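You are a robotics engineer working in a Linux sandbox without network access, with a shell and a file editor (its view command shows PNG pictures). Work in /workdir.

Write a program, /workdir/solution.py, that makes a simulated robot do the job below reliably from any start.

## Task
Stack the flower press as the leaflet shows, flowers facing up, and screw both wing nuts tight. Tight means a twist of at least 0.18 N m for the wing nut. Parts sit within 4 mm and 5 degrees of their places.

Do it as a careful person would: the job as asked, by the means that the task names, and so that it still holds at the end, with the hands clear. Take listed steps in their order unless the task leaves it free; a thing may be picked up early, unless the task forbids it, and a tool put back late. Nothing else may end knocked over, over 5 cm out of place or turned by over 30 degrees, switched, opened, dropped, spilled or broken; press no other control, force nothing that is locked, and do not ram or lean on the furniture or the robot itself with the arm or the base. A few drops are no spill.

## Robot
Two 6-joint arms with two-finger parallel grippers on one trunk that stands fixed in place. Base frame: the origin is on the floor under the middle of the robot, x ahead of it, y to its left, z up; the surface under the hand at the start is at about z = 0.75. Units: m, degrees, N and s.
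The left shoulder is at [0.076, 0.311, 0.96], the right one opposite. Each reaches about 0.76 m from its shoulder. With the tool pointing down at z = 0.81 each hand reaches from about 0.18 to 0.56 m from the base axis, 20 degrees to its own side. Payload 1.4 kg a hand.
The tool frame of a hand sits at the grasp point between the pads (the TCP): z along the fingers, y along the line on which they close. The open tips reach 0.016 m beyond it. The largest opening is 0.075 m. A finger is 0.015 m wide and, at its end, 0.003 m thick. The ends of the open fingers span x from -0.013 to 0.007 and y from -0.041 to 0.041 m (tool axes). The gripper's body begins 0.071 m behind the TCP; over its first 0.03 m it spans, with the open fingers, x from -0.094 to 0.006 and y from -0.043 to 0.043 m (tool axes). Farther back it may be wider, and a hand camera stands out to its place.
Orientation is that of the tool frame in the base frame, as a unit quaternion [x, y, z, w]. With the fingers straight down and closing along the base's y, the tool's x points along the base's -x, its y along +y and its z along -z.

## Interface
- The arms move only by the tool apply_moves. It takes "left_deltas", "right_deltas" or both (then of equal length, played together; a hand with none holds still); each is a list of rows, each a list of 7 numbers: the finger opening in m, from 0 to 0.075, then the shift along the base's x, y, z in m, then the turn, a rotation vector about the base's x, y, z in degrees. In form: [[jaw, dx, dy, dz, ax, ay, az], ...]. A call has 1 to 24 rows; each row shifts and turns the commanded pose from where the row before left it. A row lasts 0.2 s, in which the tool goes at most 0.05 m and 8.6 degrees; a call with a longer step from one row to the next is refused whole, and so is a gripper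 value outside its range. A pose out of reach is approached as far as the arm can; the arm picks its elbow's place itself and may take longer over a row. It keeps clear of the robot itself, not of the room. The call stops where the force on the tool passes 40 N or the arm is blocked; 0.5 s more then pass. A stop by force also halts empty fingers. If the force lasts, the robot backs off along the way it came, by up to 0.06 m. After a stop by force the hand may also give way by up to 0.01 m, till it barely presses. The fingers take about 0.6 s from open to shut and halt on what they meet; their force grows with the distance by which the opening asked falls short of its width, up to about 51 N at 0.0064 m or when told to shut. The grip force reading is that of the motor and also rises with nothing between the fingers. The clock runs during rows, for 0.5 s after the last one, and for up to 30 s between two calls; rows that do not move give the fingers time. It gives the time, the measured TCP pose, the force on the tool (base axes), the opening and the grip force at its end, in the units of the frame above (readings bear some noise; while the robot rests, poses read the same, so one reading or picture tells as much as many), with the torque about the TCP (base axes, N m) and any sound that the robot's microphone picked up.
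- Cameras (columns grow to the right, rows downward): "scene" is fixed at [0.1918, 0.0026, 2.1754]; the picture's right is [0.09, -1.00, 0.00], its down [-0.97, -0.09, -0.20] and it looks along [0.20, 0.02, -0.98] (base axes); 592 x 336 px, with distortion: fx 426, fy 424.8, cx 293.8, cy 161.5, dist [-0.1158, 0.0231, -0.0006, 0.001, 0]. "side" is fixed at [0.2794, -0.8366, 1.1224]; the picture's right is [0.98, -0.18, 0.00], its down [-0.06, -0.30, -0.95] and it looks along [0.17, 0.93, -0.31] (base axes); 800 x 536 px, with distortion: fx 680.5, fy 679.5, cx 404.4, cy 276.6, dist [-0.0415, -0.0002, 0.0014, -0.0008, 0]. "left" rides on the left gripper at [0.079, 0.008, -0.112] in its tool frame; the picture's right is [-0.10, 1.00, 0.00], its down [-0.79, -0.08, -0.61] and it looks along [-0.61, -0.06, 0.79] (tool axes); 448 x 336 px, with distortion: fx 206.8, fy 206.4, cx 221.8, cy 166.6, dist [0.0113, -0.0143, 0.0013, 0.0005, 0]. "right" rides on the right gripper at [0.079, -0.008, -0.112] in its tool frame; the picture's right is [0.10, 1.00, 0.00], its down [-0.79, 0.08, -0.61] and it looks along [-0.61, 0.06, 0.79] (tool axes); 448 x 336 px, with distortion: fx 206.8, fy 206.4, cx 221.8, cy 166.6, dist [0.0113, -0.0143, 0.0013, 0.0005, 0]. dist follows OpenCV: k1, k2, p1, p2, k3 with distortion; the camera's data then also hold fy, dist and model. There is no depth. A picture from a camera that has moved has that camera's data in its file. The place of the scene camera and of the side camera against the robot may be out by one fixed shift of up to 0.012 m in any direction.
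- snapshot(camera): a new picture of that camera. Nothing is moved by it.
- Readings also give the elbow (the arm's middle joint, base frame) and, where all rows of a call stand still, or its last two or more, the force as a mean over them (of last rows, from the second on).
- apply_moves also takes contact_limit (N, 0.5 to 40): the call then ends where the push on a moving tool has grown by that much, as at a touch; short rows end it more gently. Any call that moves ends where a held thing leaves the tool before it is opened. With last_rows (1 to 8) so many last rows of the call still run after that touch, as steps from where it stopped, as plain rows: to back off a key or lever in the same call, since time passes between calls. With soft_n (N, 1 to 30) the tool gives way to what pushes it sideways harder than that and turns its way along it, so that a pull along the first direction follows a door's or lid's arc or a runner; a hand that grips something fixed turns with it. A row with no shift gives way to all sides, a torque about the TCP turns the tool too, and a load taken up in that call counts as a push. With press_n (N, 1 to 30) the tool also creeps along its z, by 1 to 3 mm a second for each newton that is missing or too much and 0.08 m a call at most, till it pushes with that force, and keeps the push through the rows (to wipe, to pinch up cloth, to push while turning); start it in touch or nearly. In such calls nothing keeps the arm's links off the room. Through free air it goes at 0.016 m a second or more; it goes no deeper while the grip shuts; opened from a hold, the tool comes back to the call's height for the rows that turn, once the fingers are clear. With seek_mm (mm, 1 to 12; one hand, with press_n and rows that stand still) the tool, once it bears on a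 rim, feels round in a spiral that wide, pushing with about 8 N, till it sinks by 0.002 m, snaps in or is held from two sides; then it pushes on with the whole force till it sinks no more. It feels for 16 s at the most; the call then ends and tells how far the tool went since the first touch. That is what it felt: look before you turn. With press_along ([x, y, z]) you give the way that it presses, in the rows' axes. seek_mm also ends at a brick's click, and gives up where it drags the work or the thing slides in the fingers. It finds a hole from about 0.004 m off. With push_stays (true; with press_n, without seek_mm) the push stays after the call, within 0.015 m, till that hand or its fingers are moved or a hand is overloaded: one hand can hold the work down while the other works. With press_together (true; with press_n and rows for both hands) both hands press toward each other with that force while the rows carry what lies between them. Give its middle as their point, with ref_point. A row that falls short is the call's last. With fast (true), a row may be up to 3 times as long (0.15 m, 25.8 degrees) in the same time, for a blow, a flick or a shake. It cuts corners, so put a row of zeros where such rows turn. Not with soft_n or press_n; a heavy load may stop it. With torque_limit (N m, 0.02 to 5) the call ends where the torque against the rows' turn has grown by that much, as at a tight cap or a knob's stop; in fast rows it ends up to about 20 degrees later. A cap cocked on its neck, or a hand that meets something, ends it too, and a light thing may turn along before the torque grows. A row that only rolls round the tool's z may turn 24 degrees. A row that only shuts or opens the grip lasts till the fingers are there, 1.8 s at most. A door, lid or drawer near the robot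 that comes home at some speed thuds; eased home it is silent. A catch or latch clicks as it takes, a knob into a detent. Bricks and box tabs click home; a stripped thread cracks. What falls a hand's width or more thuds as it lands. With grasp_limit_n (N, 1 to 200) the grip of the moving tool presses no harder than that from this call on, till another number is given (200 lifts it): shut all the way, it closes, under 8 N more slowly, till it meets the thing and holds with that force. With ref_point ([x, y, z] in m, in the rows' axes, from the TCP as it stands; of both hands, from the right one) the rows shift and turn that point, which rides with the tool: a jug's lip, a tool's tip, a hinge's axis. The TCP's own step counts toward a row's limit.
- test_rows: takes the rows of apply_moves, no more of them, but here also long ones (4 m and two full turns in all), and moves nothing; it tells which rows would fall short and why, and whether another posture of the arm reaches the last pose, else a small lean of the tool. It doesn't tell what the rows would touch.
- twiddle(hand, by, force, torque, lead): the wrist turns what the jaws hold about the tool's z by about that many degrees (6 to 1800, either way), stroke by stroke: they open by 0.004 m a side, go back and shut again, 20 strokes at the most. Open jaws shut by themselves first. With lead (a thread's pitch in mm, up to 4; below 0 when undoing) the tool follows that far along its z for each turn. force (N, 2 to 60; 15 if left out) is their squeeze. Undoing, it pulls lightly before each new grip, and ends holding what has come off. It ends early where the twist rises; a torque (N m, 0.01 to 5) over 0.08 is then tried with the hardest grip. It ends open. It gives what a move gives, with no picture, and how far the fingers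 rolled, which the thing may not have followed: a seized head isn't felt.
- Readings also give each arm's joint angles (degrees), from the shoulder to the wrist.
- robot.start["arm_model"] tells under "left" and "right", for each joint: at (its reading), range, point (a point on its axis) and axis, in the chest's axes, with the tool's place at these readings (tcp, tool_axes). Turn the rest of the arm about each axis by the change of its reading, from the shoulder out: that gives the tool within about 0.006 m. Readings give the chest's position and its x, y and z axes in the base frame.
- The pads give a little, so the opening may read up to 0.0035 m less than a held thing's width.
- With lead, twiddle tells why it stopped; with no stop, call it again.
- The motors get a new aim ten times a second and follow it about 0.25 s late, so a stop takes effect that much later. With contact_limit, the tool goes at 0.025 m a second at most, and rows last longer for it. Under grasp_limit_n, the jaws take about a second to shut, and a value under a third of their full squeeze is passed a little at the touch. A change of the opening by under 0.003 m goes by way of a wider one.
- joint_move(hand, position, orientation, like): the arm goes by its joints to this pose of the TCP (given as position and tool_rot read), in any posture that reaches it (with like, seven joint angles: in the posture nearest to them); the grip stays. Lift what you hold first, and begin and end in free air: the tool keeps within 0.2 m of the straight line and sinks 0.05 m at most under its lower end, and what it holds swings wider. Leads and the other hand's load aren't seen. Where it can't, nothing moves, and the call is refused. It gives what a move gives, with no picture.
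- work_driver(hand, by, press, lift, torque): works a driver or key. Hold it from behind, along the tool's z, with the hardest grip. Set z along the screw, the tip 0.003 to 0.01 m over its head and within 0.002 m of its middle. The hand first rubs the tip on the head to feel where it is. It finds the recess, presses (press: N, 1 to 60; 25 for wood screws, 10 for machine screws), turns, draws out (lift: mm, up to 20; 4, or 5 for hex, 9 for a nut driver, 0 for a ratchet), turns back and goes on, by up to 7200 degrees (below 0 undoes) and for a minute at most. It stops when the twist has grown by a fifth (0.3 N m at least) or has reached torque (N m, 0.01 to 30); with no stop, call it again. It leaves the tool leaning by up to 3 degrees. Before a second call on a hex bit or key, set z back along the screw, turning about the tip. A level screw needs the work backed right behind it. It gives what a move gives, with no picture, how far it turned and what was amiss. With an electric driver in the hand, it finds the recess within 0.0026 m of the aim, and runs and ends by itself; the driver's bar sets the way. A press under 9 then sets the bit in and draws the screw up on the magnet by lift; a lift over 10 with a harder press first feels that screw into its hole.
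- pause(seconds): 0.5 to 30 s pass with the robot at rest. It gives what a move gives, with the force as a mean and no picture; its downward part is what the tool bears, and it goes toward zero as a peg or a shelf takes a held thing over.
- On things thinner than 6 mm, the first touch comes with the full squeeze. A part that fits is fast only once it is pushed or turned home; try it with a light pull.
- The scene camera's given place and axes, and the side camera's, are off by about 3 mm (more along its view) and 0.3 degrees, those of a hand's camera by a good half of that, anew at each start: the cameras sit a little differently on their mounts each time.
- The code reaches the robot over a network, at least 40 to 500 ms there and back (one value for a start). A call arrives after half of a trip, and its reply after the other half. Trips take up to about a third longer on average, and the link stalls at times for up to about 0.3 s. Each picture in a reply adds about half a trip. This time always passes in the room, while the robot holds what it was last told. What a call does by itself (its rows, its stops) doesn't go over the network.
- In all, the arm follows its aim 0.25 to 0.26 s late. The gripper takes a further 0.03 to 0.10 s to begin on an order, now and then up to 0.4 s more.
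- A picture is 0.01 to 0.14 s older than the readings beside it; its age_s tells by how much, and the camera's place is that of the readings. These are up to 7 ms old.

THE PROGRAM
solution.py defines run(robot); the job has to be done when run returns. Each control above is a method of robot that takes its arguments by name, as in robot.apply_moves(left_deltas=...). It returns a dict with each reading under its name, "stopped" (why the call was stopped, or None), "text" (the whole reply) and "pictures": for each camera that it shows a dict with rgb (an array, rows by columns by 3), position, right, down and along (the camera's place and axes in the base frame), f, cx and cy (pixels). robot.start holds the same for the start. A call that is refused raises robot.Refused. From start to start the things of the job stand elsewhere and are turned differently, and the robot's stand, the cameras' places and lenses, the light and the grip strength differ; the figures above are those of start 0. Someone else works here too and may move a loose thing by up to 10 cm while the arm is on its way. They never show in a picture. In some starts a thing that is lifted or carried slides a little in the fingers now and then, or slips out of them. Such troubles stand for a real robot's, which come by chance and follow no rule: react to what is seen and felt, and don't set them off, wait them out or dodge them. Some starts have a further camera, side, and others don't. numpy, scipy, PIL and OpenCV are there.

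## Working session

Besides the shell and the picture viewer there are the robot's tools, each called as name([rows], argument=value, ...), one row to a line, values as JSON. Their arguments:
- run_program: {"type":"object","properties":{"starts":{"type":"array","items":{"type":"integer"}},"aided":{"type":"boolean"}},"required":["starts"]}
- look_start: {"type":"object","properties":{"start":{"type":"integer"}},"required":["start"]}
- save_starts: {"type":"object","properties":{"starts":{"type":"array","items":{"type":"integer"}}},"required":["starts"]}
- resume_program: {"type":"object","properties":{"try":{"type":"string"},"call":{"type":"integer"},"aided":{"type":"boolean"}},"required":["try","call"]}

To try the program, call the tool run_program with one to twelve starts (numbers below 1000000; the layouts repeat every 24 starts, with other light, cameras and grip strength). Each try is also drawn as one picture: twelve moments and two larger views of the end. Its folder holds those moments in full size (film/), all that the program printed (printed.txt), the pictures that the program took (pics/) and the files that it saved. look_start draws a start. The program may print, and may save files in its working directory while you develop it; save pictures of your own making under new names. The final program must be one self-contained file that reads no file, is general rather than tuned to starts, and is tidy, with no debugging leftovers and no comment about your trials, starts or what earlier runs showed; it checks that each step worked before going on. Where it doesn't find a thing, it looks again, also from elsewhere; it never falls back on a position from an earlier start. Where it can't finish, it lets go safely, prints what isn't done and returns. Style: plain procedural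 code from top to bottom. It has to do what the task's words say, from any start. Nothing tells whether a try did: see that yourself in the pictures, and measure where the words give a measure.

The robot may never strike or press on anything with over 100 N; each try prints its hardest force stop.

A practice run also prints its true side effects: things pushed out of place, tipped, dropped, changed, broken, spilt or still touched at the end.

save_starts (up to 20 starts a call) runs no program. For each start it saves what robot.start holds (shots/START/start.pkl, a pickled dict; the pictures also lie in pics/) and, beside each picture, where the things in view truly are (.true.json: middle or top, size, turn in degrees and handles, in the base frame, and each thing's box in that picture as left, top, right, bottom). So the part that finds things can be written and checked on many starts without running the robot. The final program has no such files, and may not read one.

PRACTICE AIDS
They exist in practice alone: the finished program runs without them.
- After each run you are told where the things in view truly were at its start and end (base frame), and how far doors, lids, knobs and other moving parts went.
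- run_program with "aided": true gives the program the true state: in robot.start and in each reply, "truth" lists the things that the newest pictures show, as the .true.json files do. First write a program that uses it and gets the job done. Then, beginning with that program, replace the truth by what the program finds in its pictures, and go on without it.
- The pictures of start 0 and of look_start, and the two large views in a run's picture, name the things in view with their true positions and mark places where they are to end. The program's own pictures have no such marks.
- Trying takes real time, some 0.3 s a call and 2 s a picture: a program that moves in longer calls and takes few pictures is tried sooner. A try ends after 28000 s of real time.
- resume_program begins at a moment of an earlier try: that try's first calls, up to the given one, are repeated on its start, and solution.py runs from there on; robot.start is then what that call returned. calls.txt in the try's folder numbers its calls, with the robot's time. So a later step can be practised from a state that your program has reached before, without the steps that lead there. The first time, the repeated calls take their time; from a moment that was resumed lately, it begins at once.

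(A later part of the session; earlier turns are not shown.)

```bash
cd /workdir; sed -n 1,62p src/20_vision.py; cat src/25_table.py src/27_small.py src/30_calib.py
```

```text
# ---------------------------------------------------------------- pictures

def given_pose(picture):
    pose = shift(*picture['position'])
    pose[:3, :3] = Rotation.from_matrix(np.array([picture[axis] for axis in ('right', 'down', 'along')]).T).as_matrix()
    return pose


def camera_on(hand, tool, errors=None):
    errors = state['errors'][hand] if errors is None else errors
    return tool @ state['mount'][hand] @ twist(errors[13:19])


def project(view, points):
    local = apply(inverse(view['at']), points)
    depth = np.maximum(local[..., 2], 1e-3)
    x, y = local[..., 0] / depth, local[..., 1] / depth
    lens = view['lens']
    k1, k2, p1, p2, k3 = lens.get('dist', np.zeros(5))
    r2 = np.minimum(x * x + y * y, 2.5)
    radial = 1 + r2 * (k1 + r2 * (k2 + r2 * k3))
    u = x * radial + 2 * p1 * x * y + p2 * (r2 + 2 * x * x)
    v = y * radial + 2 * p2 * x * y + p1 * (r2 + 2 * y * y)
    return np.stack([lens['f'] * u + lens['cx'], lens.get('fy', lens['f']) * v + lens['cy']], -1)


def sample(image, pixels, border=cv2.BORDER_REPLICATE):
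    grid = np.clip(pixels, -999, 9999).astype(np.float32).reshape(len(pixels), -1, 2)
    return cv2.remap(image, grid, None, cv2.INTER_LINEAR, borderMode=border).reshape(pixels.shape[:-1] + image.shape[2:])


def seen(view, pixels):
    return sample(view['clear'], pixels, cv2.BORDER_CONSTANT) > 0.99


def without(view, *bodies, margin=3):
    """The view, less what these convex bodies (arrays of points) hide."""
    hidden = np.zeros(view['clear'].shape, np.uint8)
    for points in bodies:
        depth = apply(inverse(view['at']), points)[:, 2] - 0.01
        front, behind = np.flatnonzero(depth > 0), np.flatnonzero(depth <= 0)
        if not len(front):
            continue
        cuts = [(points[i] * depth[j] - points[j] * depth[i]) / (depth[j] - depth[i]) for i in front for j in behind]
        pixels = project(view, np.array([*points[front], *cuts]))
        hull = cv2.convexHull(pixels.round().astype(np.int32))
        cv2.fillPoly(hidden, [hull], 1)
        cv2.polylines(hidden, [hull], True, 1, max(1, 2 * margin - 1))
    return {**view, 'clear': view['clear'] * (1 - hidden)}


def gripper_bodies(opening):
    """The fingers and the gripper's body, as points in the tool frame."""
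    finger = [(0.004, 0, 0.016), (-0.006, 0, 0.016), (0.004, 0.003, 0.016), (0.004, 0.014, -0.03),
              (0.004, 0.026, -0.064), (0.004, 0, -0.064), (-0.04, 0.003, -0.028), (-0.088, 0.008, -0.06)]
    body = [(x, y, z) for x in (0.004, -0.094) for y in (-0.045, 0.045) for z in (-0.064, -0.13)]
    return [np.array(body)] + [(np.array(finger) + [0, opening / 2, 0]) * [1, side, 1] for side in (1, -1)]


def arm_bodies(hand):
    """The links of an arm, as points in the base frame."""
    tool = tool_at(hand)
def map_points(pixels):
    return np.asarray(pixels)[..., ::-1] * MAP_STEP + MAP_MIDDLE - np.array(MAP_SIZE) / 2


def map_grid():
    rows, columns = (round(size / MAP_STEP) + 1 for size in MAP_SIZE)
    x, y = np.moveaxis(map_points(np.dstack(np.meshgrid(np.arange(columns), np.arange(rows)))), -1, 0)
    return np.dstack([x, y, np.full(x.shape, TABLE)])


def disc(diameter):
    return cv2.getStructuringElement(cv2.MORPH_ELLIPSE, (int(diameter / MAP_STEP) | 1,) * 2)


def shade_and_tint(image):
    shade = np.log(image + 8)
    return shade.mean(-1), shade - shade.mean(-1, keepdims=True)


def oddness(image, ground):
    """How unlike its background each pixel is."""
    (shade, tint), (ground_shade, ground_tint) = shade_and_tint(image), shade_and_tint(ground)
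    return np.hypot(shade - ground_shade, 3 * np.linalg.norm(tint - ground_tint, axis=-1))


def table_colour(view):
    """The map of a view, where it shows anything, and where that is of the table's colour."""
    image, valid = table_map(view, TABLE + 0.005)
    image = cv2.GaussianBlur(image, (0, 0), 1)
    dark = light_and_dark(image, valid)[1]
    x, y, _ = np.moveaxis(map_grid(), -1, 0)
    tint = shade_and_tint(image)[1]
    usual = np.median(tint[dark & (np.abs(x - 0.52) < 0.16) & (np.abs(y) < 0.4)], axis=0)
    return image, valid, dark & (np.linalg.norm(tint - usual, axis=2) < 0.1)


def find_edges(view):
    """Note the table's near edge, and its left edge, where the wall stands."""
    _, valid, like_table = table_colour(view)
    labels, _ = ndimage.label(cv2.morphologyEx(like_table.astype(np.uint8), cv2.MORPH_OPEN, disc(0.016)))
    wide = (labels > 0) & (np.bincount(labels.ravel())[labels] * MAP_STEP ** 2 > 0.02)
    x, y, _ = np.moveaxis(map_grid(), -1, 0)
    across, along = np.abs(x - 0.56) < 0.18, (np.abs(y) > 0.15) & (np.abs(y + 0.06) < 0.36)
    state['wall'] = max(state['wall'], y[0, (wide & across).sum(0) > 0.35 * (valid & across).sum(0) + 10][-1])
    state['near_edge'] = x[(wide & along).sum(1) > 0.2 * (valid & along).sum(1) + 5, 0][0]


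def odd_map(view):
    """How unlike bare table each place on the map looks; 1 where it is hidden or off the table."""
    image, valid, like_table = table_colour(view)
    weight = cv2.GaussianBlur(like_table.astype(np.float32), (0, 0), 10) + 1e-6
    odd = oddness(image, cv2.GaussianBlur(image * like_table[..., None], (0, 0), 10) / weight[..., None])
    x, y, _ = np.moveaxis(map_grid(), -1, 0)
    odd[(weight < 0.05) | ~valid | (x < state['near_edge']) | (y > state['wall'] - 0.01)] = 1
    return np.minimum(odd, 1)


def footprint(part, margin):
    return depth_inside(part, map_grid()) > -margin


def bare_table(*views):
    """Where one of the views shows bare table and no wing nut is known to stand."""
    bare = np.any([odd_map(view) < 0.3 for view in views], axis=0)
    bare = cv2.morphologyEx(bare.astype(np.uint8), cv2.MORPH_CLOSE, disc(0.007)) > 0
    for nut in state['loose']['nut']:
        bare &= np.linalg.norm(map_grid() - nut['at'][:3, 3], axis=2) > 0.024
    return bare


def free_places(kind, bare, least):
    """Poses for a part on the bare table, and the gap that each leaves to other things."""
    room = cv2.distanceTransform(bare.astype(np.uint8), cv2.DIST_L2, 3) * MAP_STEP
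    middles = map_grid()[::3, ::4][room[::3, ::4] > SIZE[kind][1] / 2 + least]
    middles = middles[middles[:, 0] < 0.66] + [0, 0, SIZE[kind][2]]
    points = face_points({'kind': kind, 'at': np.eye(4)}, count=(15, 5))
    places, gaps = [], []
    for yaw in range(0, 180, 6):
        gap = sample(room, map_pixels(middles[:, None] + apply(turn(yaw), points)), cv2.BORDER_CONSTANT).min(1)
        poses = np.tile(turn(yaw), ((gap > least).sum(), 1, 1))
        poses[:, :3, 3] = middles[gap > least]
        places.append(poses)
        gaps.append(gap[gap > least])
    return np.concatenate(places), np.concatenate(gaps)


# ---------------------------------------------------------------- seeing washers and wing nuts

def circle(radius, z=0.0, count=24):
    angles = np.arange(count) * 2 * np.pi / count
    return np.c_[radius * np.cos(angles), radius * np.sin(angles), np.full(count, z)]


def solids(kind):
    """The convex bodies of a washer or a wing nut; z counts from the top of the ring."""
    radius, _, height = RINGS[kind]
    wing = np.array([(x, y, z) for x, z in WING for y in (-0.00125, 0.00125)])
    return [np.r_[circle(radius), circle(radius, -height)]] + ([wing, wing * [-1, 1, 1]] if kind == 'nut' else [])


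def on_level(view, point, z):
    """Where the camera's ray through a point meets a height."""
    eye = view['at'][:3, 3]
    return eye + (point - eye) * (z - eye[2]) / (point[2] - eye[2])


def peaks_of(scores, least, apart):
    peaks = np.argwhere((scores > least) & (scores == cv2.dilate(scores, np.ones((apart, apart)))))
    return sorted(peaks, key=lambda peak: -scores[tuple(peak)])


def ring_scores(view, kind, frame, size, step):
    """How well the edges round each place on a frame's xy plane follow the two circles of a ring."""
    margin = round(0.014 / step)
    image, valid = from_above(view, frame, np.array(size) + 2 * margin * step, step)
    shade, tint = shade_and_tint(image)
    colour = cv2.GaussianBlur(np.dstack([shade, 2 * tint]), (0, 0), 0.0004 / step)
    slope = (np.gradient(colour, axis=0) + 1j * np.gradient(colour, axis=1)) * 0.001 / step
    power = cv2.GaussianBlur((np.abs(slope) ** 2).sum(-1), (0, 0), 0.001 / step)
    field = (slope ** 2).sum(-1) * valid / (power + 0.04 ** 2)
    x, y = np.mgrid[-margin:margin + 1, -margin:margin + 1] * step
    outer, inner = (np.exp(-((np.hypot(x, y) - radius) / max(step, 0.0005)) ** 2) for radius in RINGS[kind][:2])
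    kernel = np.exp(2j * np.arctan2(y, x)) * (0.65 * outer / outer.sum() + 0.35 * inner / inner.sum())
    scores = cv2.filter2D(field.real, -1, kernel.real) + cv2.filter2D(field.imag, -1, kernel.imag)
    return scores[margin:-margin, margin:-margin]


def ring_near(view, kind, frame, reach):
    """The likeliest ring near the origin of a frame, on its xy plane."""
    step = 0.00025
    scores = ring_scores(view, kind, frame, (2 * reach, 2 * reach), step)
    cell = np.array(np.unravel_index(scores.argmax(), scores.shape))
    return {'kind': kind, 'at': frame @ shift(*cell * step - reach), 'fit': scores.max()}


def find_washers(view, frame, size):
    step = 0.001
    scores = ring_scores(view, 'washer', frame, size, step)
    return [ring_near(view, 'washer', frame @ shift(*peak * step - np.array(size) / 2), 0.002)
            for peak in peaks_of(scores, 0.3, 19)[:8]]


def brass(view):
    """The view as one channel that tells how yellow each pixel is."""
    red, green, blue = np.moveaxis(np.log(view['image'] + 8), -1, 0)
    return {**view, 'image': (red + green) / 2 - blue}


def nut_silhouette(eye, yaw, step, size):
    """What an eye sees of a wing nut at the origin, laid on the xy plane."""
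    image = np.zeros((round(size / step) + 1,) * 2, np.uint8)
    for body in solids('nut'):
        body = apply(turn(yaw), body)
        flat = eye[:2] + (body[:, :2] - eye[:2]) * eye[2] / (eye[2] - body[:, 2:])
        cv2.fillConvexPoly(image, cv2.convexHull(((flat[:, ::-1] + size / 2) / step * 16).astype(np.int32)), 255, shift=4)
    return cv2.GaussianBlur(image.astype(np.float32), (0, 0), np.linalg.norm(eye) / 200 / step)


def nut_near(yellow, frame, reach, step=0.0005):
    """The likeliest wing nut near the origin of a frame, with the top of its boss on the xy plane."""
    size = 0.044
    image, _ = from_above(yellow, frame, (size + 2 * reach,) * 2, step)
    eye = apply(inverse(frame), yellow['at'][:3, 3])
    scores = np.array([cv2.matchTemplate(image, nut_silhouette(eye, yaw, step, size), cv2.TM_CCOEFF_NORMED)
                       for yaw in range(0, 180, 6)])
    yaw, *cell = np.unravel_index(scores.argmax(), scores.shape)
    return {'kind': 'nut', 'at': frame @ shift(*np.array(cell) * step - reach) @ turn(6 * yaw), 'fit': scores.max()}


def find_nuts(view, frame, size):
    step, yellow = 0.002, brass(view)
    image, valid = from_above(yellow, frame, size, step)
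    image = cv2.GaussianBlur(image, (0, 0), 2)
    xx, yy, xy = (cv2.Sobel(image, -1, *order) for order in ((2, 0), (0, 2), (1, 1)))
    blobs = (-(xx + yy) / 2 - np.hypot((xx - yy) / 2, xy)) * cv2.erode(valid.astype(np.uint8), np.ones((9, 9)))
    return [nut_near(yellow, frame @ shift(*peak * step - np.array(size) / 2), 0.008)
            for peak in peaks_of(blobs, 0.05, 15)[:12]]
# ---------------------------------------------------------------- calibration

def sighting(hand, point, heading, pitch, stand_off):
    """The tool pose from which the camera has a point in the free part of its picture."""
    tool = hang(heading, pitch)
    tool[:3, 3] = point - apply(tool @ state['mount'][hand], np.array([0, -0.38, 0.92]) * stand_off)
    return tool


def viewpoint(hand, point, heading, pitch, stand_off):
    """A sighting with a heading that counts from the arm's direction, as nearly as the arm reaches it."""
    polar = to_polar(hand, sighting(hand, point, azimuth_of(hand, shift(*point)) + heading, pitch, stand_off))
    polar[2:4] = max(polar[2], TABLE + 0.08), np.clip(polar[3], -100, 100)
    pose = within_reach(hand, from_polar(hand, polar), 15)
    return shift(y=min(wall_gap(pose) - 0.02, 0)) @ pose


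def adjust(sightings, parts, guess):
    """Fit the errors of both arms and the scene camera, and the parts' places, to all sightings."""
    count = len(ERROR_SPREAD)
    spreads = np.concatenate([ERROR_SPREAD, ERROR_SPREAD, spread(9, 0.35), [0.3]]
                             + [spread([20, 20, 0.2], [0.03, 0.03, 5])] * len(parts)
                             + [spread(0.6, 0.1)] * len(sightings))
    own = {'left': np.arange(count), 'right': np.arange(count) + count, 'scene': np.arange(7) + 2 * count}
    first_part = 2 * count + 7
    x = np.r_[guess, np.zeros(len(spreads) - len(guess))]

    def camera_pose(view, values):
        hand, errors = view['camera'], values[:-6]
        if hand not in SIDE:
            return view['given'] @ twist(errors[:6]) @ twist(values[-6:])
        return camera_on(hand, true_pose(hand, view['reading'], errors), errors) @ twist(values[-6:])

    for rounds in range(3):
        normal, pull = np.diag(spreads ** -2.0), -x / spreads ** 2
        for number, (view, fits) in enumerate(sightings):
            columns = np.r_[own[view['camera']], first_part + 6 * (len(parts) + number) + np.arange(6)]
            camera = camera_pose(view, x[columns])
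            if rounds == 0:
                view['slopes'] = np.array([untwist(inverse(camera) @ camera_pose(view, x[columns] + step)) / 1e-5
                                           for step in np.eye(len(columns)) * 1e-5]).T
            for index, fit in fits.items():
                part_columns = first_part + 6 * index + np.arange(6)
                relative = inverse(camera) @ parts[index]['at'] @ twist(x[part_columns])
                slopes, ones, misses = fit['equations'][:, :6], fit['equations'][:, 6], fit['equations'][:, 7]
                misses = misses - slopes @ untwist(inverse(fit['at']) @ view['at'] @ relative)
                misses -= ones * (x[columns[-7]] - view['bloom'])
                rows = np.zeros((len(misses), len(x)))
                rows[:, columns] = -slopes @ adjoint(inverse(relative)) @ view['slopes']
                rows[:, part_columns], rows[:, columns[-7]] = slopes, ones
                fresh = rounds == 0 and number == len(sightings) - 1
                weight = 1 if fresh else 1 / (1 + misses @ misses / (ones @ ones))
                normal += weight * rows.T @ rows
                pull += weight * rows.T @ misses
        x += np.linalg.solve(normal, pull)
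    for hand in SIDE:
        state['errors'][hand] = x[own[hand]]
        state['shift'][hand] = arm_shift(hand, x[own[hand]])
    state['scene_twist'] = x[own['scene'][:6]]
    return x, [{**part, 'at': part['at'] @ twist(x[first_part + 6 * i:][:6])} for i, part in enumerate(parts)]


def sight_parts(view, parts, covers):
    """Each part's own fit in a view whose place is unsure."""
    near = {i: part for i, part in enumerate(parts) if seen(view, project(view, face_points(part))).mean() > 0.2}
    best = {}
    for freedom in (spread(4, 1.2), spread(8, 3), spread(16, 2), spread(12, 4)):
        if len(best) >= 0.6 * len(near):
            break
        correction = search(view, near.values(), view['tool'], freedom)
        bare = without(view, *(apply(correction, body) for body in covers))
        fits = {i: refine(bare, {**part, 'at': correction @ part['at']}, spread(3, 1.2)) for i, part in near.items()}
        best = max(best, {i: fit for i, fit in fits.items() if sound(fit)}, key=len)
    return best


def calibrate(scene, parts):
    """The joints read some degrees off: learn by how much, from pictures of the parts that lie flat."""
    flat = [part for part in parts if part['kind'] != 'board' and not part['covered']]
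    covers = [corners(part, 0.008) for part in parts if part['kind'] == 'board']
    sightings = [(scene, dict(enumerate(flat)))]
    guess, placed = adjust(sightings, flat, [])
    base = next(part for part in flat if part['kind'] == 'base')['at'][:3, 3]
    for hand in SIDE:
        own = sorted((part['at'] for part in flat if part['kind'] != 'base' and part['at'][1, 3] * SIDE[hand] > 0),
                     key=lambda pose: radius_of(hand, pose))
        own = [pose[:3, 3] for pose in own] or [base]
        near, middle, far = own[0], np.mean(own, axis=0), own[-1]
        good = 0
        for point, heading, pitch, stand_off in [
                (middle, 0, 10, 0.33), (near, 85, 0, 0.28), (near, 70, 25, 0.2), (far, 0, 30, 0.24), (near, 0, 0, 0.2),
                (near, -75, 20, 0.2), (middle, -85, 0, 0.28), (base, -45, 10, 0.27), (base, 0, 28, 0.22),
                (base, 45, 10, 0.25)]:
            travel(hand, viewpoint(hand, point, heading * SIDE[hand], pitch, stand_off), settle=3)
            view = take_view(hand)
            fits = sight_parts(view, placed, covers)
            if fits:
                sightings.append((view, fits))
                guess, placed = adjust(sightings, flat, guess)
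                good += 1
        park(hand)
        if good < 6:
            raise Trouble(f'the {hand} camera sees too little of the parts')
```

```bash
cd /workdir; cat src/40_handle.py src/45_arrange.py
```

```text
# ---------------------------------------------------------------- handling flat parts

def survey():
    """With both arms out of the way, look over the whole table."""
    for hand in SIDE:
        park(hand)
    view = take_view('scene')
    return view, find_parts(view)


def stack_height():
    return sum(SIZE[kind][2] for kind in state['stack'])


def base_part():
    return {'kind': 'base', 'at': state['base']}


def clear_of_press(poses, balls=HAND_BALLS):
    """Whether balls on the hand stay off the stack, the bolts and their nuts, for an array of tool poses."""
    local = (inverse(state['base']) @ poses)[..., None, :3, :]
    x, y, z = np.moveaxis((local[..., :3] @ balls[:, :3, None])[..., 0] + local[..., 3], -1, 0)
    boxes = [(np.abs(x) - 0.11, np.abs(y) - 0.04, z + 0.006), (np.abs(x) - 0.11, np.abs(y) - 0.03, z - stack_height() + 0.006)]
    for side in (1, -1):
        size = 0.017 if side in state['nuts'] else 0.006
        boxes.append((np.abs(x - side * BOLT_X) - size, np.abs(y) - size, z - BOLT_HEIGHT - size))
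    return (np.linalg.norm(np.maximum(boxes, 0), axis=1) > balls[:, 3]).all((0, -1))


def grip_on(end, pitch, roll):
    """A tool pose in a flat part's frame: the fingers beside it, near the end that is under the camera."""
    depth = 0.0072 + 0.00012 * abs(roll) - 0.004 * abs(np.sin(np.radians(pitch)))
    return turn(end) @ shift(GRIP_X, 0, -depth) @ hang(0, pitch, roll) @ shift(z=-TIP)


def grip_choices(rolls=(0, 4, -4, 8, -8), pitches=(0, 10, -10, 20, 30)):
    """The grips on a flat part, and what speaks against each."""
    choices = list(itertools.product((0, 180), pitches, rolls))
    return (np.array([grip_on(*choice) for choice in choices]),
            np.array([0.12 * abs(pitch) + 0.8 * abs(roll) for _, pitch, roll in choices]))


def comfort(hand, poses, rise):
    """How well a hand reaches poses and the way above them: 0 at best, very low where it does not."""
    margin = np.minimum(ease(hand, poses), ease(hand, shift(z=rise) @ poses))
    return np.where(margin > 0, np.minimum(margin, 14) - 14, -1000)


def look_at(hand, part, freedom):
    """Fit a part in a new picture of a hand's camera; None if it is not there."""
    view = take_view(hand)
    fit = refine(view, part, freedom)
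    for widen in (1, 2):
        if not sound(fit):
            correction = search(view, [part], part['at'], freedom * widen)
            fit = refine(view, {**part, 'at': correction @ part['at']}, freedom)
    return fit if sound(fit, 0.65) else None


def press_at(view, base):
    """The base and its stack as one part, with those of their edges that stand out in a view."""
    if not state['stack']:
        return {'kind': 'base', 'at': base}
    layers, rows = [('base', np.eye(4)), (state['stack'][-1], state['top'])], []
    for (kind, place), (other, other_place) in itertools.permutations(layers):
        points, normals, sides = outline(kind, holes=False)
        points = apply(place, points)
        beside = without(view, corners({'kind': other, 'at': base @ other_place}), margin=1)
        keep = seen(beside, project(view, apply(base, points + 0.002 * normals)))
        rows.append((points[keep], normals[keep], sides[keep]))
    return {'kind': 'base', 'at': base, 'outline': tuple(np.concatenate(column) for column in zip(*rows))}


def end_support(view, base):
    """How many of the parallel edges at the press's ends show where a pose of the base puts them."""
    layers = [('base', base), ('base', base @ shift(z=-SIZE['base'][2]))]
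    layers += [(kind, base @ state['top']) for kind in state['stack'][-1:]]
    support = 0
    for kind, pose in layers:
        points, normals, sides = outline(kind, holes=False)
        misses, _, visible = measure_edges(view, pose, (points[sides < 2], normals[sides < 2], sides[sides < 2]), 0, 2)
        support += (np.abs(misses) < 1.3).sum() / max(visible.sum(), 10)
    return support


def see_base(view, guess, *hidden):
    """The base's pose in a hand's view, apart from what hides it."""
    view = without(view, *hidden, margin=2)
    for widen in (0, 1, 2):
        if widen:
            guess = search(view, [press_at(view, guess)], guess,
                           spread([6 * widen, 6 * widen, 2], [0.3, 0.3, 3 * widen])) @ guess
        fits = [refine(view, press_at(view, guess @ shift(x)), spread([4, 4, 2.5], [0.5, 0.5, 1.5]))
                for x in (0, 0.005, -0.005)]
        fit = max(fits, key=lambda fit: 2 * fit['fit'] + end_support(view, fit['at']) - 30 * distance(fit['at'], guess))
        if fit['fit'] > 0.75 - 0.07 * widen and not np.any(np.fmax(fit['sides'][0:4:2], fit['sides'][1:4:2]) < 0.5):
            return fit['at']
    raise Trouble('the base is not where it was seen')


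def inspect(hand, part, grip):
    """From above the place of a grip, find just where a part lies."""
    for rise, back in ((0.07, 0.0), (0.12, 0.03)):
        hover = shift(z=rise) @ part['at'] @ grip @ shift(x=back)
        travel(hand, within_reach(hand, hover), jaw=OPEN)
        fit = look_at(hand, part, spread([5, 5, 6], [6, 4, 2]))
        if fit:
            return fit
    raise Trouble(f"the {part['kind']} is not where it was seen")


def close_on(hand, goal, opening):
    """Come down round a thing with open fingers and shut them. Gives the width of what they hold."""
    goal = shift(z=max(TABLE - 0.001 - apply(goal, (0.004, 0, TIP))[2], 0)) @ goal
    move(hand, raised(hand, goal, 0.024), jaw=opening, speed=0.12, settle=1)
    trim(hand, raised(hand, goal, 0.019), 0.002)
    steer(hand, shift(z=0.001) @ goal)
    trim(hand, goal, 0.002)
    return set_jaw(hand, 0.0)


def grasp(hand, kind, goal, opening):
    if not WIDTHS[kind][0] < close_on(hand, goal, opening) < WIDTHS[kind][1]:
        raise Trouble(f'the fingers missed the {kind}')


def touch_down(hand, touch):
    """Feel down to a pose at which the tool must touch something, and learn from that how far it is below its camera."""
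    move(hand, raised(hand, touch, 0.024), speed=0.12, settle=1)
    trim(hand, raised(hand, touch, 0.02), 0.002)
    for step in (0.014, *[0.006] * 6):
        before = tool_at(hand)[2, 3]
        move(hand, shift(z=-step) @ aim_of(hand), speed=0.06, settle=1)
        if before - tool_at(hand)[2, 3] < 0.0025:
            break
    excess = tool_at(hand)[2, 3] - touch[2, 3]
    if abs(excess) > 0.01:
        raise Trouble('the fingers do not touch at the height they should')
    errors = state['errors'][hand].copy()
    errors[12] -= excess
    errors[13:16] += excess * camera_on(hand, touch)[2, :3]
    state['errors'][hand], state['shift'][hand] = errors, arm_shift(hand, errors)


def rise(hand, by, jaw=None):
    move(hand, raised(hand, aim_of(hand), by), speed=0.1, jaw=jaw, settle=1)


def held_fit(view):
    """Find where the flat part sits in the fingers; if it has slid, its near hole tells how far."""
    held = state['held']
    if width_of(view['camera']) < 0.045:
        raise Trouble(f"the {held['kind']} slipped out of the fingers")
    pose, freedom = view['tool'] @ held['at'], spread([1.5, 0.6, 1], [1, 1.5, 0.6])
    fit = refine(view, {'kind': held['kind'], 'at': pose}, freedom, (3, 2, 2), GRIP_X)
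    if not (fit['sides'][4] > 0.6 and fit['fit'] > 0.7):
        for slide, droop in itertools.product(np.linspace(-0.015, 0.015, 11), np.radians([0, 5, 10, 16])):
            start = pose @ shift(GRIP_X) @ spin(1, droop) @ shift(slide - GRIP_X)
            other = refine(view, {**fit, 'at': start}, freedom, (3, 2), GRIP_X)
            if other['sides'][4] > 0.7 and other['fit'] > fit['fit'] + 0.1 - 0.3 * (fit['sides'][4] < 0.15):
                fit = other
    if fit['fit'] < 0.45:
        raise Trouble(f"the {held['kind']} is not seen in the fingers")
    held['at'] = inverse(view['tool']) @ fit['at']
    return fit


def pick_up(hand, part, grip):
    """Take a flat part. In the hand, its x points away from the camera."""
    end = turn(0 if grip[0, 0] < 0 else 180)
    grasp(hand, 'plate', part['at'] @ grip, 0.07)
    state['held'] = {'kind': part['kind'], 'hand': hand, 'from': part['at'] @ end,
                     'at': inverse(tool_at(hand)) @ part['at'] @ end}
    state['held']['at'][1, 3] = (inverse(grip) @ end)[1, 3]
    rise(hand, 0.05)
    held_fit(take_view(hand))


def let_go(hand, opening=0.07):
    set_jaw(hand, opening)
    state['held'] = None
    rise(hand, 0.06)


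def put_down(hand, place):
    """Lay the held part at a place."""
    goal = place @ inverse(state['held']['at'])
    travel(hand, raised(hand, goal, 0.03), speed=0.15)
    if state['held']['kind'] in RINGS:
        touch_down(hand, goal)
        move(hand, tool_at(hand), speed=0.05)
    else:
        trim(hand, raised(hand, goal, 0.02), 0.003)
        steer(hand, goal, speed=0.05)
    let_go(hand, min(width_of(hand) + 0.015, OPEN))


def drag(hand, part, way):
    """Pull a flat part along with the tips of the shut fingers, leaning as far as the reach needs."""
    start = shift(*part['at'][:3, 3])
    leans = itertools.product((25, 35, 42, 48, 54), (80, -80))
    poses = [start @ hang(azimuth_of(hand, start) + side, 0, -np.sign(side) * lean) @ shift(z=-TIP) for lean, side in leans]
    poses = np.array([[pose, shift(*way) @ pose] for pose in poses])
    scores = (comfort(hand, poses, 0.02) - 1000 * ~clear_of_press(poses)).min(1) - 0.1 * np.arange(len(poses))
    if scores.max() < -100:
        raise Trouble(f"the {part['kind']} is out of reach")
    touch = poses[scores.argmax(), 0]
    travel(hand, raised(hand, touch, 0.03), jaw=0.0)
    trim(hand, raised(hand, touch, 0.012), 0.003)
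    pressed = shift(z=-0.013) @ nudge(aim_of(hand), touch, tool_at(hand))
    move(hand, pressed, speed=0.05, settle=1)
    pressed[2, 3] = min(pressed[2, 3], touch[2, 3] - 0.010)
    follow(hand, [shift(*way * t) @ pressed for t in np.linspace(0, 1, int(np.linalg.norm(way) / 0.006) + 2)])
    for _ in range(2):
        left = (touch[:2, 3] + way - tool_at(hand)[:2, 3]) @ way / (way @ way)
        move(hand, shift(*way * max(left, 0)) @ aim_of(hand), speed=0.04, settle=1)
    move(hand, shift(z=0.05) @ tool_at(hand), speed=0.1)
# ---------------------------------------------------------------- making room to work

def bolt_tip(base, side):
    return base @ shift(side * BOLT_X, 0, BOLT_HEIGHT)


def facing_away(hand, bases):
    """Poses of the base, turned so that the bolt at -x is on this hand's side."""
    return np.where(bases[..., 1:2, :1] * SIDE[hand] < 0, bases, bases @ turn(180))


def locate_base(hand):
    """Look at the base from above with a hand's camera."""
    travel(hand, viewpoint(hand, state['base'][:3, 3], (0, 40, -40)[state['retry'] % 3], 15, 0.23), height=0.88)
    state['base'] = level(see_base(take_view(hand), state['base']), BASE_TOP)


def work_costs(bases):
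    """What speaks against each place for the base: both hands lay plates on it, and either turns each nut."""
    grips, strains = grip_choices(rolls=(0,), pitches=(0, 10, 20, 30))
    near = grips[:, 0, 3] < 0
    cost = sum((2 * strains[near] - comfort(hand, facing_away(hand, bases)[:, None] @ grips[near], 0.06)).min(1)
               for hand in SIDE) + 200 * np.maximum(np.abs(bases[:, 0, 0]) - 0.45, 0)
    for side in (1, -1):
        tips = bolt_tip(bases, side)[:, :2, 3]
        radius = np.min([np.linalg.norm(tips - (state['shift'][hand][:2, 3] + shoulder(hand)[:2]), axis=1)
                         for hand in SIDE], axis=0)
        cost += 250 * np.maximum(radius - 0.45, 0) + 1000 * np.maximum(radius - 0.52, 0) + 500 * np.maximum(0.3 - radius, 0)
    return cost


def plan_carry(goal):
    """The best way to carry the base by a bolt: its score, the hand, the grip and the pose to reach."""
    height = stack_height() + 0.004
    options = []
    for hand, side in itertools.product(SIDE, (1, -1)):
        heading = azimuth_of(hand, bolt_tip(state['base'], side)) - yaw_of(state['base'])
        leans = list(itertools.product(range(-75, 76, 15), (0, 15, 28, 38, 45)))
        grips = np.array([shift(side * BOLT_X, 0, height + 0.0004 * max(pitch - 30, 0)) @ hang(heading + sway, pitch)
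                          @ shift(z=-TIP) for sway, pitch in leans])
        first = comfort(hand, state['base'] @ grips, 0.03) - [0.1 * pitch + 0.01 * abs(sway) for sway, pitch in leans]
        for end in (goal, goal @ turn(180)):
            scores = first + comfort(hand, end @ grips, 0.05) - 0.06 * abs(wrap(yaw_of(end) - yaw_of(state['base'])))
            options.append((scores.max(), hand, grips[scores.argmax()], end))
    return max(options, key=lambda option: option[0])


def choose_work_place(bare):
    """The place for the base that suits the work best, and what speaks against it."""
    places, gaps = free_places('base', bare, 0.011)
    middle = (places[:, 0, 3] < 0.6) & (np.abs(places[:, 1, 3]) < 0.25)
    places, gaps = places[middle], gaps[middle]
    turned = np.abs(wrap(np.degrees(np.arctan2(places[:, 1, 0], places[:, 0, 0])) - yaw_of(state['base']), 180))
    costs = (work_costs(places) + 300 * np.maximum(0.03 - gaps, 0) + 0.03 * turned
             + 15 * np.linalg.norm(places[:, :2, 3] - state['base'][:2, 3], axis=1))
    for index in np.argsort(costs)[:200:5]:
        if plan_carry(places[index])[0] > -100:
            return places[index], costs[index]
    raise Trouble('there is no place for the base that both hands reach')


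def carry_base(goal):
    """Lift the base by one of its bolts, over whatever stands in the way, and set it down at a goal."""
    _, hand, grip, end = plan_carry(goal)
    travel(hand, raised(hand, state['base'] @ grip, 0.075), height=0.88, jaw=OPEN)
    state['base'] = level(see_base(take_view(hand), state['base']), BASE_TOP)
    grasp(hand, 'bolt', state['base'] @ grip, 0.04)
    grip = inverse(state['base']) @ tool_at(hand)
    state['held'] = {'kind': 'base', 'hand': hand}
    rise(hand, 0.06)
    move(hand, raised(hand, end @ grip, 0.06), speed=0.08, settle=2)
    for height in (0.025, 0.018, 0.0):
        steer(hand, shift(z=height) @ end @ grip, speed=0.04)
    trim(hand, end @ grip, 0.003)
    state['base'] = level(tool_at(hand) @ inverse(grip), BASE_TOP)
    move(hand, shift(z=-0.002) @ tool_at(hand), speed=0.05)
    let_go(hand, 0.04)
    locate_base(hand)


def pull_closer(hand, part, others):
    """Drag a part across its length toward the arm, as far as it is needed and the way is free."""
    across = part['at'][:2, 1] * np.sign(part['at'][:2, 1] @ (shoulder(hand)[:2] - part['at'][:2, 3]))
    way = 0.0
    while way < 0.3:
        moved = {**part, 'at': shift(*across * (way + 0.005)) @ part['at']}
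        if radius_of(hand, moved['at']) < 0.44 or any(overlap(moved, other, 0.022) > 0 for other in others):
            break
        way += 0.005
    if way > 0.01:
        drag(hand, part, across * way)
    return way > 0.01


def clear_board(board, bare):
    """Take the board off the blotters and lay it on the bare table."""
    hand = 'right' if board['at'][1, 3] < 0.1 else 'left'
    travel(hand, viewpoint(hand, board['at'][:3, 3], 0, 20, 0.22), jaw=OPEN)
    board = look_at(hand, board, spread([6, 6, 8], [8, 5, 2])) or board
    places, gaps = free_places('board', bare, 0.016)
    costs = 300 * np.maximum(0.035 - gaps, 0) + 20 * np.abs(places[:, 1, 3] + 0.45)
    order = np.argsort(costs)[:1500]
    places, costs = np.r_[places[order], places[order] @ turn(180)], np.tile(costs[order], 2)
    grips, strains = grip_choices(rolls=(0, 5, -5, 10, -10))
    first = comfort(hand, board['at'] @ grips, 0.02) - strains + 100 * ((board['at'] @ grips)[:, 2, 3] - TABLE)
    first -= 1000 * ~clear_of_press(board['at'] @ grips)
    if first.max() < -100:
        drag(hand, board, 0.06 * (shoulder(hand)[:2] - board['at'][:2, 3]) / radius_of(hand, board['at']))
        return
    scores = first + comfort(hand, places[:, None] @ grips, 0.03) - costs[:, None]
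    place, grip = np.unravel_index(scores.argmax(), scores.shape)
    if scores.max() < -100:
        raise Trouble('there is no free place for the board')
    pick_up(hand, inspect(hand, board, grips[grip]), grips[grip])
    put_down(hand, places[place] @ turn(0 if grips[grip][0, 0] < 0 else 180))
```

```bash
cd /workdir; cat src/50_stack.py src/60_fasten.py
```

```text
# ---------------------------------------------------------------- putting a hole over a bolt

def next_aim(misses, clearance):
    """The likeliest place for a hole to drop on its bolt, given the measured places where it did not."""
    grid = np.stack(np.meshgrid(*[np.linspace(-0.004, 0.004, 33)] * 2), -1)
    odds = 1 / (1 + (grid ** 2).sum(-1) / 0.0012 ** 2) ** 2
    for miss in misses:
        odds *= 1 - 0.7 * np.exp(-(((grid - miss) ** 2).sum(-1) / clearance ** 2) ** 2)
    return grid.reshape(-1, 2)[ndimage.gaussian_filter(odds, 3).argmax()]


def peck(hand, low, stroke):
    """Go up, round and straight down to a pose. On the same way, friction leaves about the same error."""
    high = shift(z=stroke) @ low
    aside = shift(*turn(azimuth_of(hand, low))[:2, :2] @ (-0.005, 0.005))
    move(hand, shift(z=high[2, 3] - aim_of(hand)[2, 3]) @ aim_of(hand), aside @ high, high, low, speed=0.06, settle=1)


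def find_bolt(hand, gap_now, clearance, depth, sink):
    """Peck at a bolt until the held thing's hole sinks over it, by up to depth.

    gap_now() measures the way from the bolt's tip to the hole. The first peck ends in the air.
    """
    centred = shift(*-gap_now()) @ aim_of(hand)
    peck(hand, shift(z=0.006) @ centred, 0.016)
    centred = shift(*-gap_now()) @ aim_of(hand)
    misses = []
    for attempt in range(20):
        aim = next_aim(misses, clearance)
        peck(hand, shift(*aim, -depth) @ centred, depth + 0.012)
        gap = gap_now()
        if gap[2] < -sink and np.linalg.norm(gap[:2]) < 0.004:
            return
        misses.append(gap[:2])
        centred = shift(*(aim - gap[:2]) * max(0.3, 1 / (attempt + 1.4))) @ centred
    raise Trouble(f"the {state['held']['kind']} does not go on the bolt")


# ---------------------------------------------------------------- stacking

def watch_far_bolt(hand):
    """Bring a hand's camera to look in along the base at the far bolt; gives the base as it sees it."""
    tip = bolt_tip(state['base'], 1)
    leans = list(itertools.product(range(-70, 71, 10), (-45, -35)))
    poses = np.array([sighting(hand, tip[:3, 3], yaw_of(tip) + aside, pitch, 0.21) for aside, pitch in leans])
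    scores = comfort(hand, poses, 0.02) - [0.2 * (abs(aside) + pitch) for aside, pitch in leans]
    travel(hand, within_reach(hand, poses[scores.argmax()]), height=0.9, jaw=OPEN)
    return see_base(take_view(hand), state['base'])


def held_over_base(hand):
    """The held part's pose on the base, as its own hand's camera sees the near ends of both."""
    view = take_view(hand)
    part = held_fit(view)
    state['base'] = see_base(view, level(state['base'], BASE_TOP), corners(part, 0.001))
    return inverse(state['base']) @ part['at']


def seen_from_far_end(hand, kind, pose):
    """Make a part's pose on the base exact at the far end, with the watching hand's camera."""
    view = take_view(hand)
    part = {'kind': kind, 'at': state['watched'] @ pose}
    state['watched'] = see_base(view, state['watched'], *([corners(part, 0.003)] if state['held'] else []))
    part['at'] = state['watched'] @ pose
    freedom = spread([0.4, 0.5, 1.5], [1.5, 2, 1])
    starts = [part['at'] @ shift(-BOLT_X) @ spin(1, -tilt) @ turn(yaw) @ shift(BOLT_X)
              for tilt in np.radians([0, 3, -3, 7, 11]) for yaw in (0, 1.5, -1.5)]
    fits = [refine(view, {**part, 'at': start}, freedom, (4, 2.5, 2), -BOLT_X) for start in starts]
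    fit = max(fits, key=lambda fit: np.nansum(fit['sides'] * [1, 0, 0.5, 0.5, 1]))
    if not np.any(fit['sides'][[0, 4]] > 0.55):
        raise Trouble(f'the far end of the {kind} is not seen')
    return inverse(state['watched']) @ fit['at']


def hole_gaps(kind, pose):
    """The ways from the near and the far bolt's tip to the holes in a part's underside."""
    return np.array([apply(pose, (x, 0, -SIZE[kind][2])) - (x, 0, BOLT_HEIGHT) for x in (-BOLT_X, BOLT_X)])


def hole_pose(kind, height, tilt=3.5):
    """A part's pose on the base with its near hole at a height over the bolt's tip and its far end raised."""
    return shift(-BOLT_X, 0, BOLT_HEIGHT + height) @ spin(1, -np.radians(tilt)) @ shift(BOLT_X, 0, SIZE[kind][2])


def lay_on_bolts(hand):
    """Thread the held part on the near bolt, then on the far one, and let it down."""
    kind, watcher = state['held']['kind'], PARTNER[hand]

    def measure():
        return seen_from_far_end(watcher, kind, held_over_base(hand))

    def corrected(pose, wanted):
        goal = state['base'] @ wanted @ inverse(state['base'] @ pose) @ tool_at(hand)
        return nudge(aim_of(hand), goal, tool_at(hand))

    state['watched'] = watch_far_bolt(watcher)
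    beside = shift(y=-0.085 * SIDE[hand]) @ hole_pose(kind, 0.03)
    travel(hand, state['base'] @ beside @ inverse(state['held']['at']), 0.85, speed=0.15)
    held_fit(take_view(hand))
    move(hand, corrected(held_over_base(hand), hole_pose(kind, 0.022)), speed=0.1, settle=1)
    move(hand, corrected(measure(), hole_pose(kind, 0.014)), speed=0.08, settle=1)
    find_bolt(hand, lambda: state['base'][:3, :3] @ hole_gaps(kind, held_over_base(hand))[0], 0.001, 0.007, 0.0025)

    pose = measure()
    for attempt in range(10):
        if hole_gaps(kind, pose)[1, 2] < -0.0045:
            break
        if attempt:
            move(hand, shift(z=0.016) @ aim_of(hand), speed=0.05, settle=1)
            pose = measure()
        if hole_gaps(kind, pose)[0, 2] > -0.001:
            raise Trouble(f'the {kind} came off the near bolt')
        move(hand, corrected(pose, hole_pose(kind, hole_gaps(kind, pose)[0, 2])), speed=0.04)
        for _ in range(3):
            move(hand, shift(z=-0.02 - hole_gaps(kind, pose)[0, 2]) @ aim_of(hand), speed=0.04, settle=1)
            pose = measure()
            if np.any(hole_gaps(kind, pose)[:, 2] < (-0.0175, -0.0045)):
                break
    else:
        raise Trouble(f'the {kind} does not go on the far bolt')

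    lowest = stack_height() - BOLT_HEIGHT + max(0.0095 - SIZE[kind][2], 0.001)
    move(hand, corrected(pose, hole_pose(kind, min(lowest, hole_gaps(kind, pose)[0, 2]), tilt=1)), speed=0.04, settle=1)
    let_go(hand)
    state['stack'].append(kind)
    state['top'], state['placer'] = shift(z=stack_height()), (hand, aim_of(hand))


def pat_down():
    """Pat both ends of the stack with the shut fingers."""
    for hand in SIDE:
        park(PARTNER[hand])
        spot = facing_away(hand, state['base']) @ shift(-0.06, 0, stack_height())
        poses = np.array([spot @ hang(heading, 15) @ shift(z=-TIP) for heading in range(-90, 91, 15)])
        pose = poses[comfort(hand, poses, 0.05).argmax()]
        travel(hand, raised(hand, pose, 0.05), jaw=0.0)
        move(hand, shift(z=-0.008) @ pose, raised(hand, pose, 0.06), speed=0.05)


def check_top():
    """Make sure from both ends that the top part lies flat and square on the stack, and note just where."""
    (hand, above), kind, seat = state['placer'], state['stack'][-1], shift(z=stack_height())
    if state['retry']:
        pat_down()
        state['watched'] = watch_far_bolt(PARTNER[hand])
        travel(hand, raised(hand, above, 0.015 * state['retry']), jaw=OPEN)
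    view = take_view(hand)
    base = see_base(view, level(state['base'], BASE_TOP))
    state['base'] = level(base, BASE_TOP)
    near = refine(view, {'kind': kind, 'at': base @ seat}, spread([1.5, 1, 0.5], [0.2, 0.2, 0.4]), (3, 2, 2))
    far = hole_gaps(kind, seen_from_far_end(PARTNER[hand], kind, seat))[1] - hole_gaps(kind, seat)[1]
    if not np.any(near['sides'][[1, 4]] > 0.4) or np.abs(far[:2]).max() > 0.004 or far[2] > 0.012:
        raise Trouble(f'the {kind} does not lie flat on the stack')
    offsets = np.clip([(hole_gaps(kind, inverse(base) @ near['at']) - hole_gaps(kind, seat))[0], far], -0.001, 0.001)
    state['top'] = seat @ shift(*offsets.mean(0)[:2]) @ spin(2, (offsets[1, 1] - offsets[0, 1]) / (2 * BOLT_X))


def plan_transfer(hand, part):
    """The best grip for taking a part to the bolts: its score, the grip, and the base turned to match."""
    grips, strains = grip_choices()
    ends = np.array([turn(0 if grip[0, 0] < 0 else 180) for grip in grips])
    first = comfort(hand, part['at'] @ grips, 0.015) - strains - 1000 * ~clear_of_press(part['at'] @ grips)
    base = facing_away(hand, state['base'])
    scores = first + 1.5 * comfort(hand, base @ shift(z=stack_height() + 0.01) @ ends @ grips, 0.05)
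    return scores.max(), grips[scores.argmax()], base


def stack_part(kind):
    """Find the nearest part of a kind, pull it into reach if need be, and put it on the bolts."""
    if state['retry'] and not state['stack']:
        place_base()
    for _ in range(4):
        _, parts = survey()
        loose = [part for part in parts if part['kind'] != 'base' and overlap(part, base_part()) < 0.5]
        choices = [(hand, part) for hand in SIDE for part in loose if part['kind'] == kind]
        if not choices:
            raise Trouble(f'no {kind} is to be seen')
        hand, part = min(choices, key=lambda choice: radius_of(choice[0], choice[1]['at']))
        score, grip, base = plan_transfer(hand, part)
        if score > -9 or radius_of(hand, part['at']) < 0.47 or not pull_closer(
                hand, part, [other for other in parts if other is not part]):
            break
    if score < -100:
        raise Trouble(f'the {kind} is out of reach')
    state['base'] = base
    pick_up(hand, inspect(hand, part, grip), grip)
    lay_on_bolts(hand)


# ---------------------------------------------------------------- handling washers and wing nuts

def ground_under(view, point):
    """The heights on which a small thing may lie that is seen on the ray through a point."""
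    for part in ({'kind': 'board', 'at': state['base'] @ shift(z=stack_height())}, base_part()):
        top = part['at'][2, 3]
        if depth_inside(part, on_level(view, point, top + 0.004)) > -0.002:
            return [top]
    return [TABLE, REST_PLATE, REST_TOP]


def nut_at(view, point, reach):
    """The wing nut that stands near the ray through a point, or None."""
    ground = ground_under(view, point)[0]
    frame = shift(*on_level(view, point, ground + RINGS['nut'][2]))
    nut = nut_near(brass(view), frame, reach) if ground == TABLE else nut_over_press(view, frame, reach)
    return nut if nut['fit'] > 0.76 else None


def washer_at(view, point, reach):
    """The washer near the ray through a point, or None. Its size tells whether it lies on its rest or lower."""
    rings = [ring_near(view, 'washer', shift(*on_level(view, point, ground + RINGS['washer'][2])), reach)
             for ground in ground_under(view, point)]
    washer = max(rings, key=lambda ring: ring['fit'])
    return washer if washer['fit'] > 0.8 else None


def rest_direction(view, washer):
    """The yaw from a washer along its rest, which is reddish."""
    red, _, blue = np.moveaxis(np.log(view['image'] + 8), -1, 0)
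    inside = [(x, y, 0) for x in np.linspace(-0.015, 0.067, 12) for y in (-0.014, 0.014)]
    outside = [(x, y, 0) for x in np.linspace(-0.015, 0.067, 12) for y in (-0.024, 0.024)]
    frames = [level(washer['at'], TABLE + 0.005) @ turn(yaw) for yaw in range(0, 360, 4)]
    inner, outer = (sample(red - blue, project(view, np.array([apply(frame, points) for frame in frames])))
                    for points in (inside, outside))
    return 4 * (np.minimum(inner, 0.6).mean(1) - 0.5 * np.minimum(outer, 0.6).mean(1)).argmax()


def small_at(hand, part, reach):
    view = take_view(hand)
    found = (nut_at if part['kind'] == 'nut' else washer_at)(view, part['at'][:3, 3], reach)
    if found and part['kind'] == 'washer':
        found['at'] = found['at'] @ turn(rest_direction(view, found) + 90)
    return found


def look_closely(part):
    """Look at a washer or wing nut with the nearer hand; None if it is not there."""
    hand = min(SIDE, key=lambda hand: radius_of(hand, part['at']))
    park(PARTNER[hand])
    pitch = 10 + 100 * max(radius_of(hand, part['at']) - 0.5, 0)
    travel(hand, viewpoint(hand, part['at'][:3, 3], 0, pitch, 0.19), height=0.88, jaw=OPEN)
    return small_at(hand, part, 0.015)


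def is_new(part):
    known = [other['at'] for other in state['loose'][part['kind']]] + [bolt_tip(state['base'], side) for side in (1, -1)]
    return min(distance(part['at'], pose) for pose in known) > 0.016


def spot_small(view, kind):
    """Where a view seems to show washers or wing nuts, on the table or on the press."""
    finder, height = find_nuts if kind == 'nut' else find_washers, RINGS[kind][2]
    parts = finder(view, shift(0.52, 0, height + (TABLE if kind == 'nut' else REST_TOP)), (0.66, 1.2))
    if state['stack']:
        parts += finder(view, state['base'] @ shift(z=stack_height() + height), (0.24, 0.09))
    return [part for part in parts if part['fit'] > 0.8]


def sweep(kind, count):
    """Go over the table with the hands' cameras until so many loose washers or wing nuts are known."""
    for views, hand in itertools.product((SWEEP[:4], SWEEP[4:]), SIDE):
        for azimuth, radius, pitch in views:
            if len(state['loose'][kind]) >= count:
                return
            park(PARTNER[hand])
            point = shoulder(hand) * [1, 1, 0] + turn(azimuth * SIDE[hand])[:3, 0] * radius + [0, 0, TABLE]
            travel(hand, viewpoint(hand, point, 0, pitch, 0.27), height=0.88, jaw=OPEN)
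            for part in spot_small(take_view(hand), kind):
                part = is_new(part) and look_closely(part)
                if part and is_new(part):
                    state['loose'][kind].append(part)


def look_for(kind, hand):
    """The loose washer or wing nut nearest to an arm, freshly seen."""
    known = state['loose'][kind]
    for _ in range(4):
        sweep(kind, 1)
        if not known:
            break
        known.sort(key=lambda part: -radius_of(hand, part['at']))
        part = look_closely(known.pop())
        if part:
            known.append(part)
            return part
    raise Trouble(f'no loose {kind} is to be seen')


def pinch(kind, heading, pitch):
    """The tool pose, in the frame of a washer or wing nut, that has its ring between the fingertips."""
    below = 0.0045 - 0.003 * np.sin(np.radians(pitch)) if kind == 'nut' else 0.0
    return shift(z=-below) @ hang(heading, pitch) @ shift(x=0.001, z=0.004 - TIP)


def pinch_scores(hand, part, pitch, sways):
    """The grips of one pitch on a small part, and how good each is."""
    grips = np.array([pinch(part['kind'], end + sway, pitch) for end in (0, 180) for sway in sways])
    poses = part['at'] @ grips
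    clear = clear_of_press(poses) & clear_of_press(poses, FINGER_BALLS)
    return grips, comfort(hand, poses, 0.02) - 0.25 * np.abs(np.tile(sways, 2)) - 1000 * ~clear


def nut_over_press(view, frame, reach):
    """The likeliest wing nut near a frame, told from the wood round it by being yellower."""
    yellow = brass(view)['image']
    pixels = project(view, frame[:3, 3] + np.r_[circle(0.016), circle(0.021)])
    wood = float(np.percentile([0.3, *sample(yellow, pixels)[seen(view, pixels)]], 70))
    return nut_near({**view, 'image': np.clip(yellow - wood - 0.05, 0, 0.3)}, frame, reach, 0.00025)


def held_ring(view):
    """Where the held washer or wing nut is in a view of its hand; it may have slid."""
    held = state['held']
    if width_of(view['camera']) < 0.004:
        raise Trouble(f"the {held['kind']} slipped out of the fingers")
    whole, frame = {**view, 'clear': np.ones_like(view['clear'])}, view['tool'] @ held['at']
    found = nut_over_press(view, frame, 0.005) if held['kind'] == 'nut' else ring_near(whole, 'washer', frame, 0.005)
    if found['fit'] < 0.45:
        raise Trouble(f"the {held['kind']} is not seen in the fingers")
    frame[:3, 3] = found['at'][:3, 3]
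    held['at'] = inverse(view['tool']) @ frame
    return frame


def pick_small(hand, part, grip):
    """Take a washer or wing nut: feel for what it lies on, look once more and shut the fingers on its ring."""
    kind = part['kind']
    ground = part['at'][2, 3] - RINGS[kind][2]
    floor = REST_PLATE if abs(ground - REST_TOP) < 0.0005 else ground
    clearance = apply(part['at'] @ grip, (0.004, 0, TIP))[2] - floor

    def grip_pose(lift):
        return raised(hand, part['at'] @ grip, lift)

    def look_again():
        seen_now = small_at(hand, part, 0.012)
        if not seen_now or kind == 'nut' and abs(wrap(yaw_of(seen_now['at']) - yaw_of(part['at']), 180)) > 20:
            raise Trouble(f'the {kind} is not where it was seen')
        part['at'][:2, 3] = seen_now['at'][:2, 3]

    travel(hand, grip_pose(0.045), jaw=0.03)
    look_again()
    touch_down(hand, grip_pose(-clearance))
    move(hand, grip_pose(0.035), speed=0.1, settle=2)
    look_again()
    grasp(hand, kind, grip_pose(max(-clearance, 0)), 0.03)
    state['loose'][kind][:] = [other for other in state['loose'][kind] if other is not part]
    state['held'] = {'kind': kind, 'hand': hand, 'from': part['at'], 'grip': tool_at(hand),
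                     'at': inverse(tool_at(hand)) @ part['at'] @ shift(z=0.001 * (kind == 'washer'))}
    state['held']['at'][1, 3] = 0
    rise(hand, 0.05)


def see_tip(view, side):
    """The tip of a bolt, told by the edges of the press round it."""
    tip = bolt_tip(see_base(view, level(state['base'], BASE_TOP)), side)
    tip[:3, 3] = on_level(view, tip[:3, 3], BASE_TOP + BOLT_HEIGHT)
    state['base'] = level(tip @ shift(-side * BOLT_X), BASE_TOP)
    return tip[:3, 3]


def onto_bolt(hand, side, heading):
    """Bring the held washer or wing nut down over a bolt, with the hand at this heading."""
    held = state['held']
    thickness = RINGS[held['kind']][2]

    def gap_now():
        view = take_view(hand)
        return apply(held_ring(view), (0, 0, -thickness)) - see_tip(view, side)

    def on_tip():
        tool = turn(heading - yaw_of(held['grip'])) @ held['grip']
        tool[:3, 3] += bolt_tip(state['base'], side)[:3, 3] - apply(tool @ held['at'], (0, 0, -thickness))
        return tool

    travel(hand, shift(z=0.03) @ on_tip(), speed=0.15)
    gap_now()
    touch_down(hand, on_tip() @ shift(y=0.004))
    move(hand, shift(z=0.02) @ on_tip(), speed=0.1, settle=1)
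    find_bolt(hand, gap_now, 0.0008, *((0.013, 0.0042) if held['kind'] == 'washer' else (0.011, 0.0013)))


def washer_is_on(view, side):
    seat = shift(*see_tip(view, side)[:2], BASE_TOP + stack_height() + RINGS['washer'][2])
    return ring_near(view, 'washer', seat, 0.002)['fit'] > 0.65


def view_bolt(side):
    """A view of a bolt from the nearer hand, from another side at each retry."""
    tip = bolt_tip(state['base'], side)
    hand = min(SIDE, key=lambda hand: radius_of(hand, tip))
    park(PARTNER[hand])
    travel(hand, viewpoint(hand, tip[:3, 3], (0, 40, -40)[state['retry'] % 3], 10, 0.16), height=0.88, jaw=OPEN)
    return take_view(hand)


def put_on_washer(side):
    if state['retry'] and washer_is_on(view_bolt(side), side):
        return
    tip, options = bolt_tip(state['base'], side), []
    washer = look_for('washer', 'left' if tip[1, 3] > 0 else 'right')
    for hand, pitch in itertools.product(SIDE, (0, 8, 16, 24, 32)):
        grips, scores = pinch_scores(hand, washer, pitch, (0, 12, -12, 24, -24))
        headings = azimuth_of(hand, tip) + np.arange(-90, 91, 10)
        places = np.array([shift(*tip[:3, 3]) @ pinch('washer', heading, pitch) for heading in headings])
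        there = comfort(hand, places, 0.03) - 0.03 * np.abs(wrap(headings - yaw_of(tip) - 90 - 90 * side))
        options.append((scores.max() + there.max() - 0.5 * pitch, hand, grips[scores.argmax()], headings[there.argmax()]))
    score, hand, grip, heading = max(options, key=lambda option: option[0])
    if score < -100:
        raise Trouble('the washer is out of reach')
    park(PARTNER[hand])
    pick_small(hand, washer, grip)
    onto_bolt(hand, side, heading)
    let_go(hand, 0.034)
    if not washer_is_on(take_view(hand), side):
        raise Trouble('the washer does not lie round the bolt')
```

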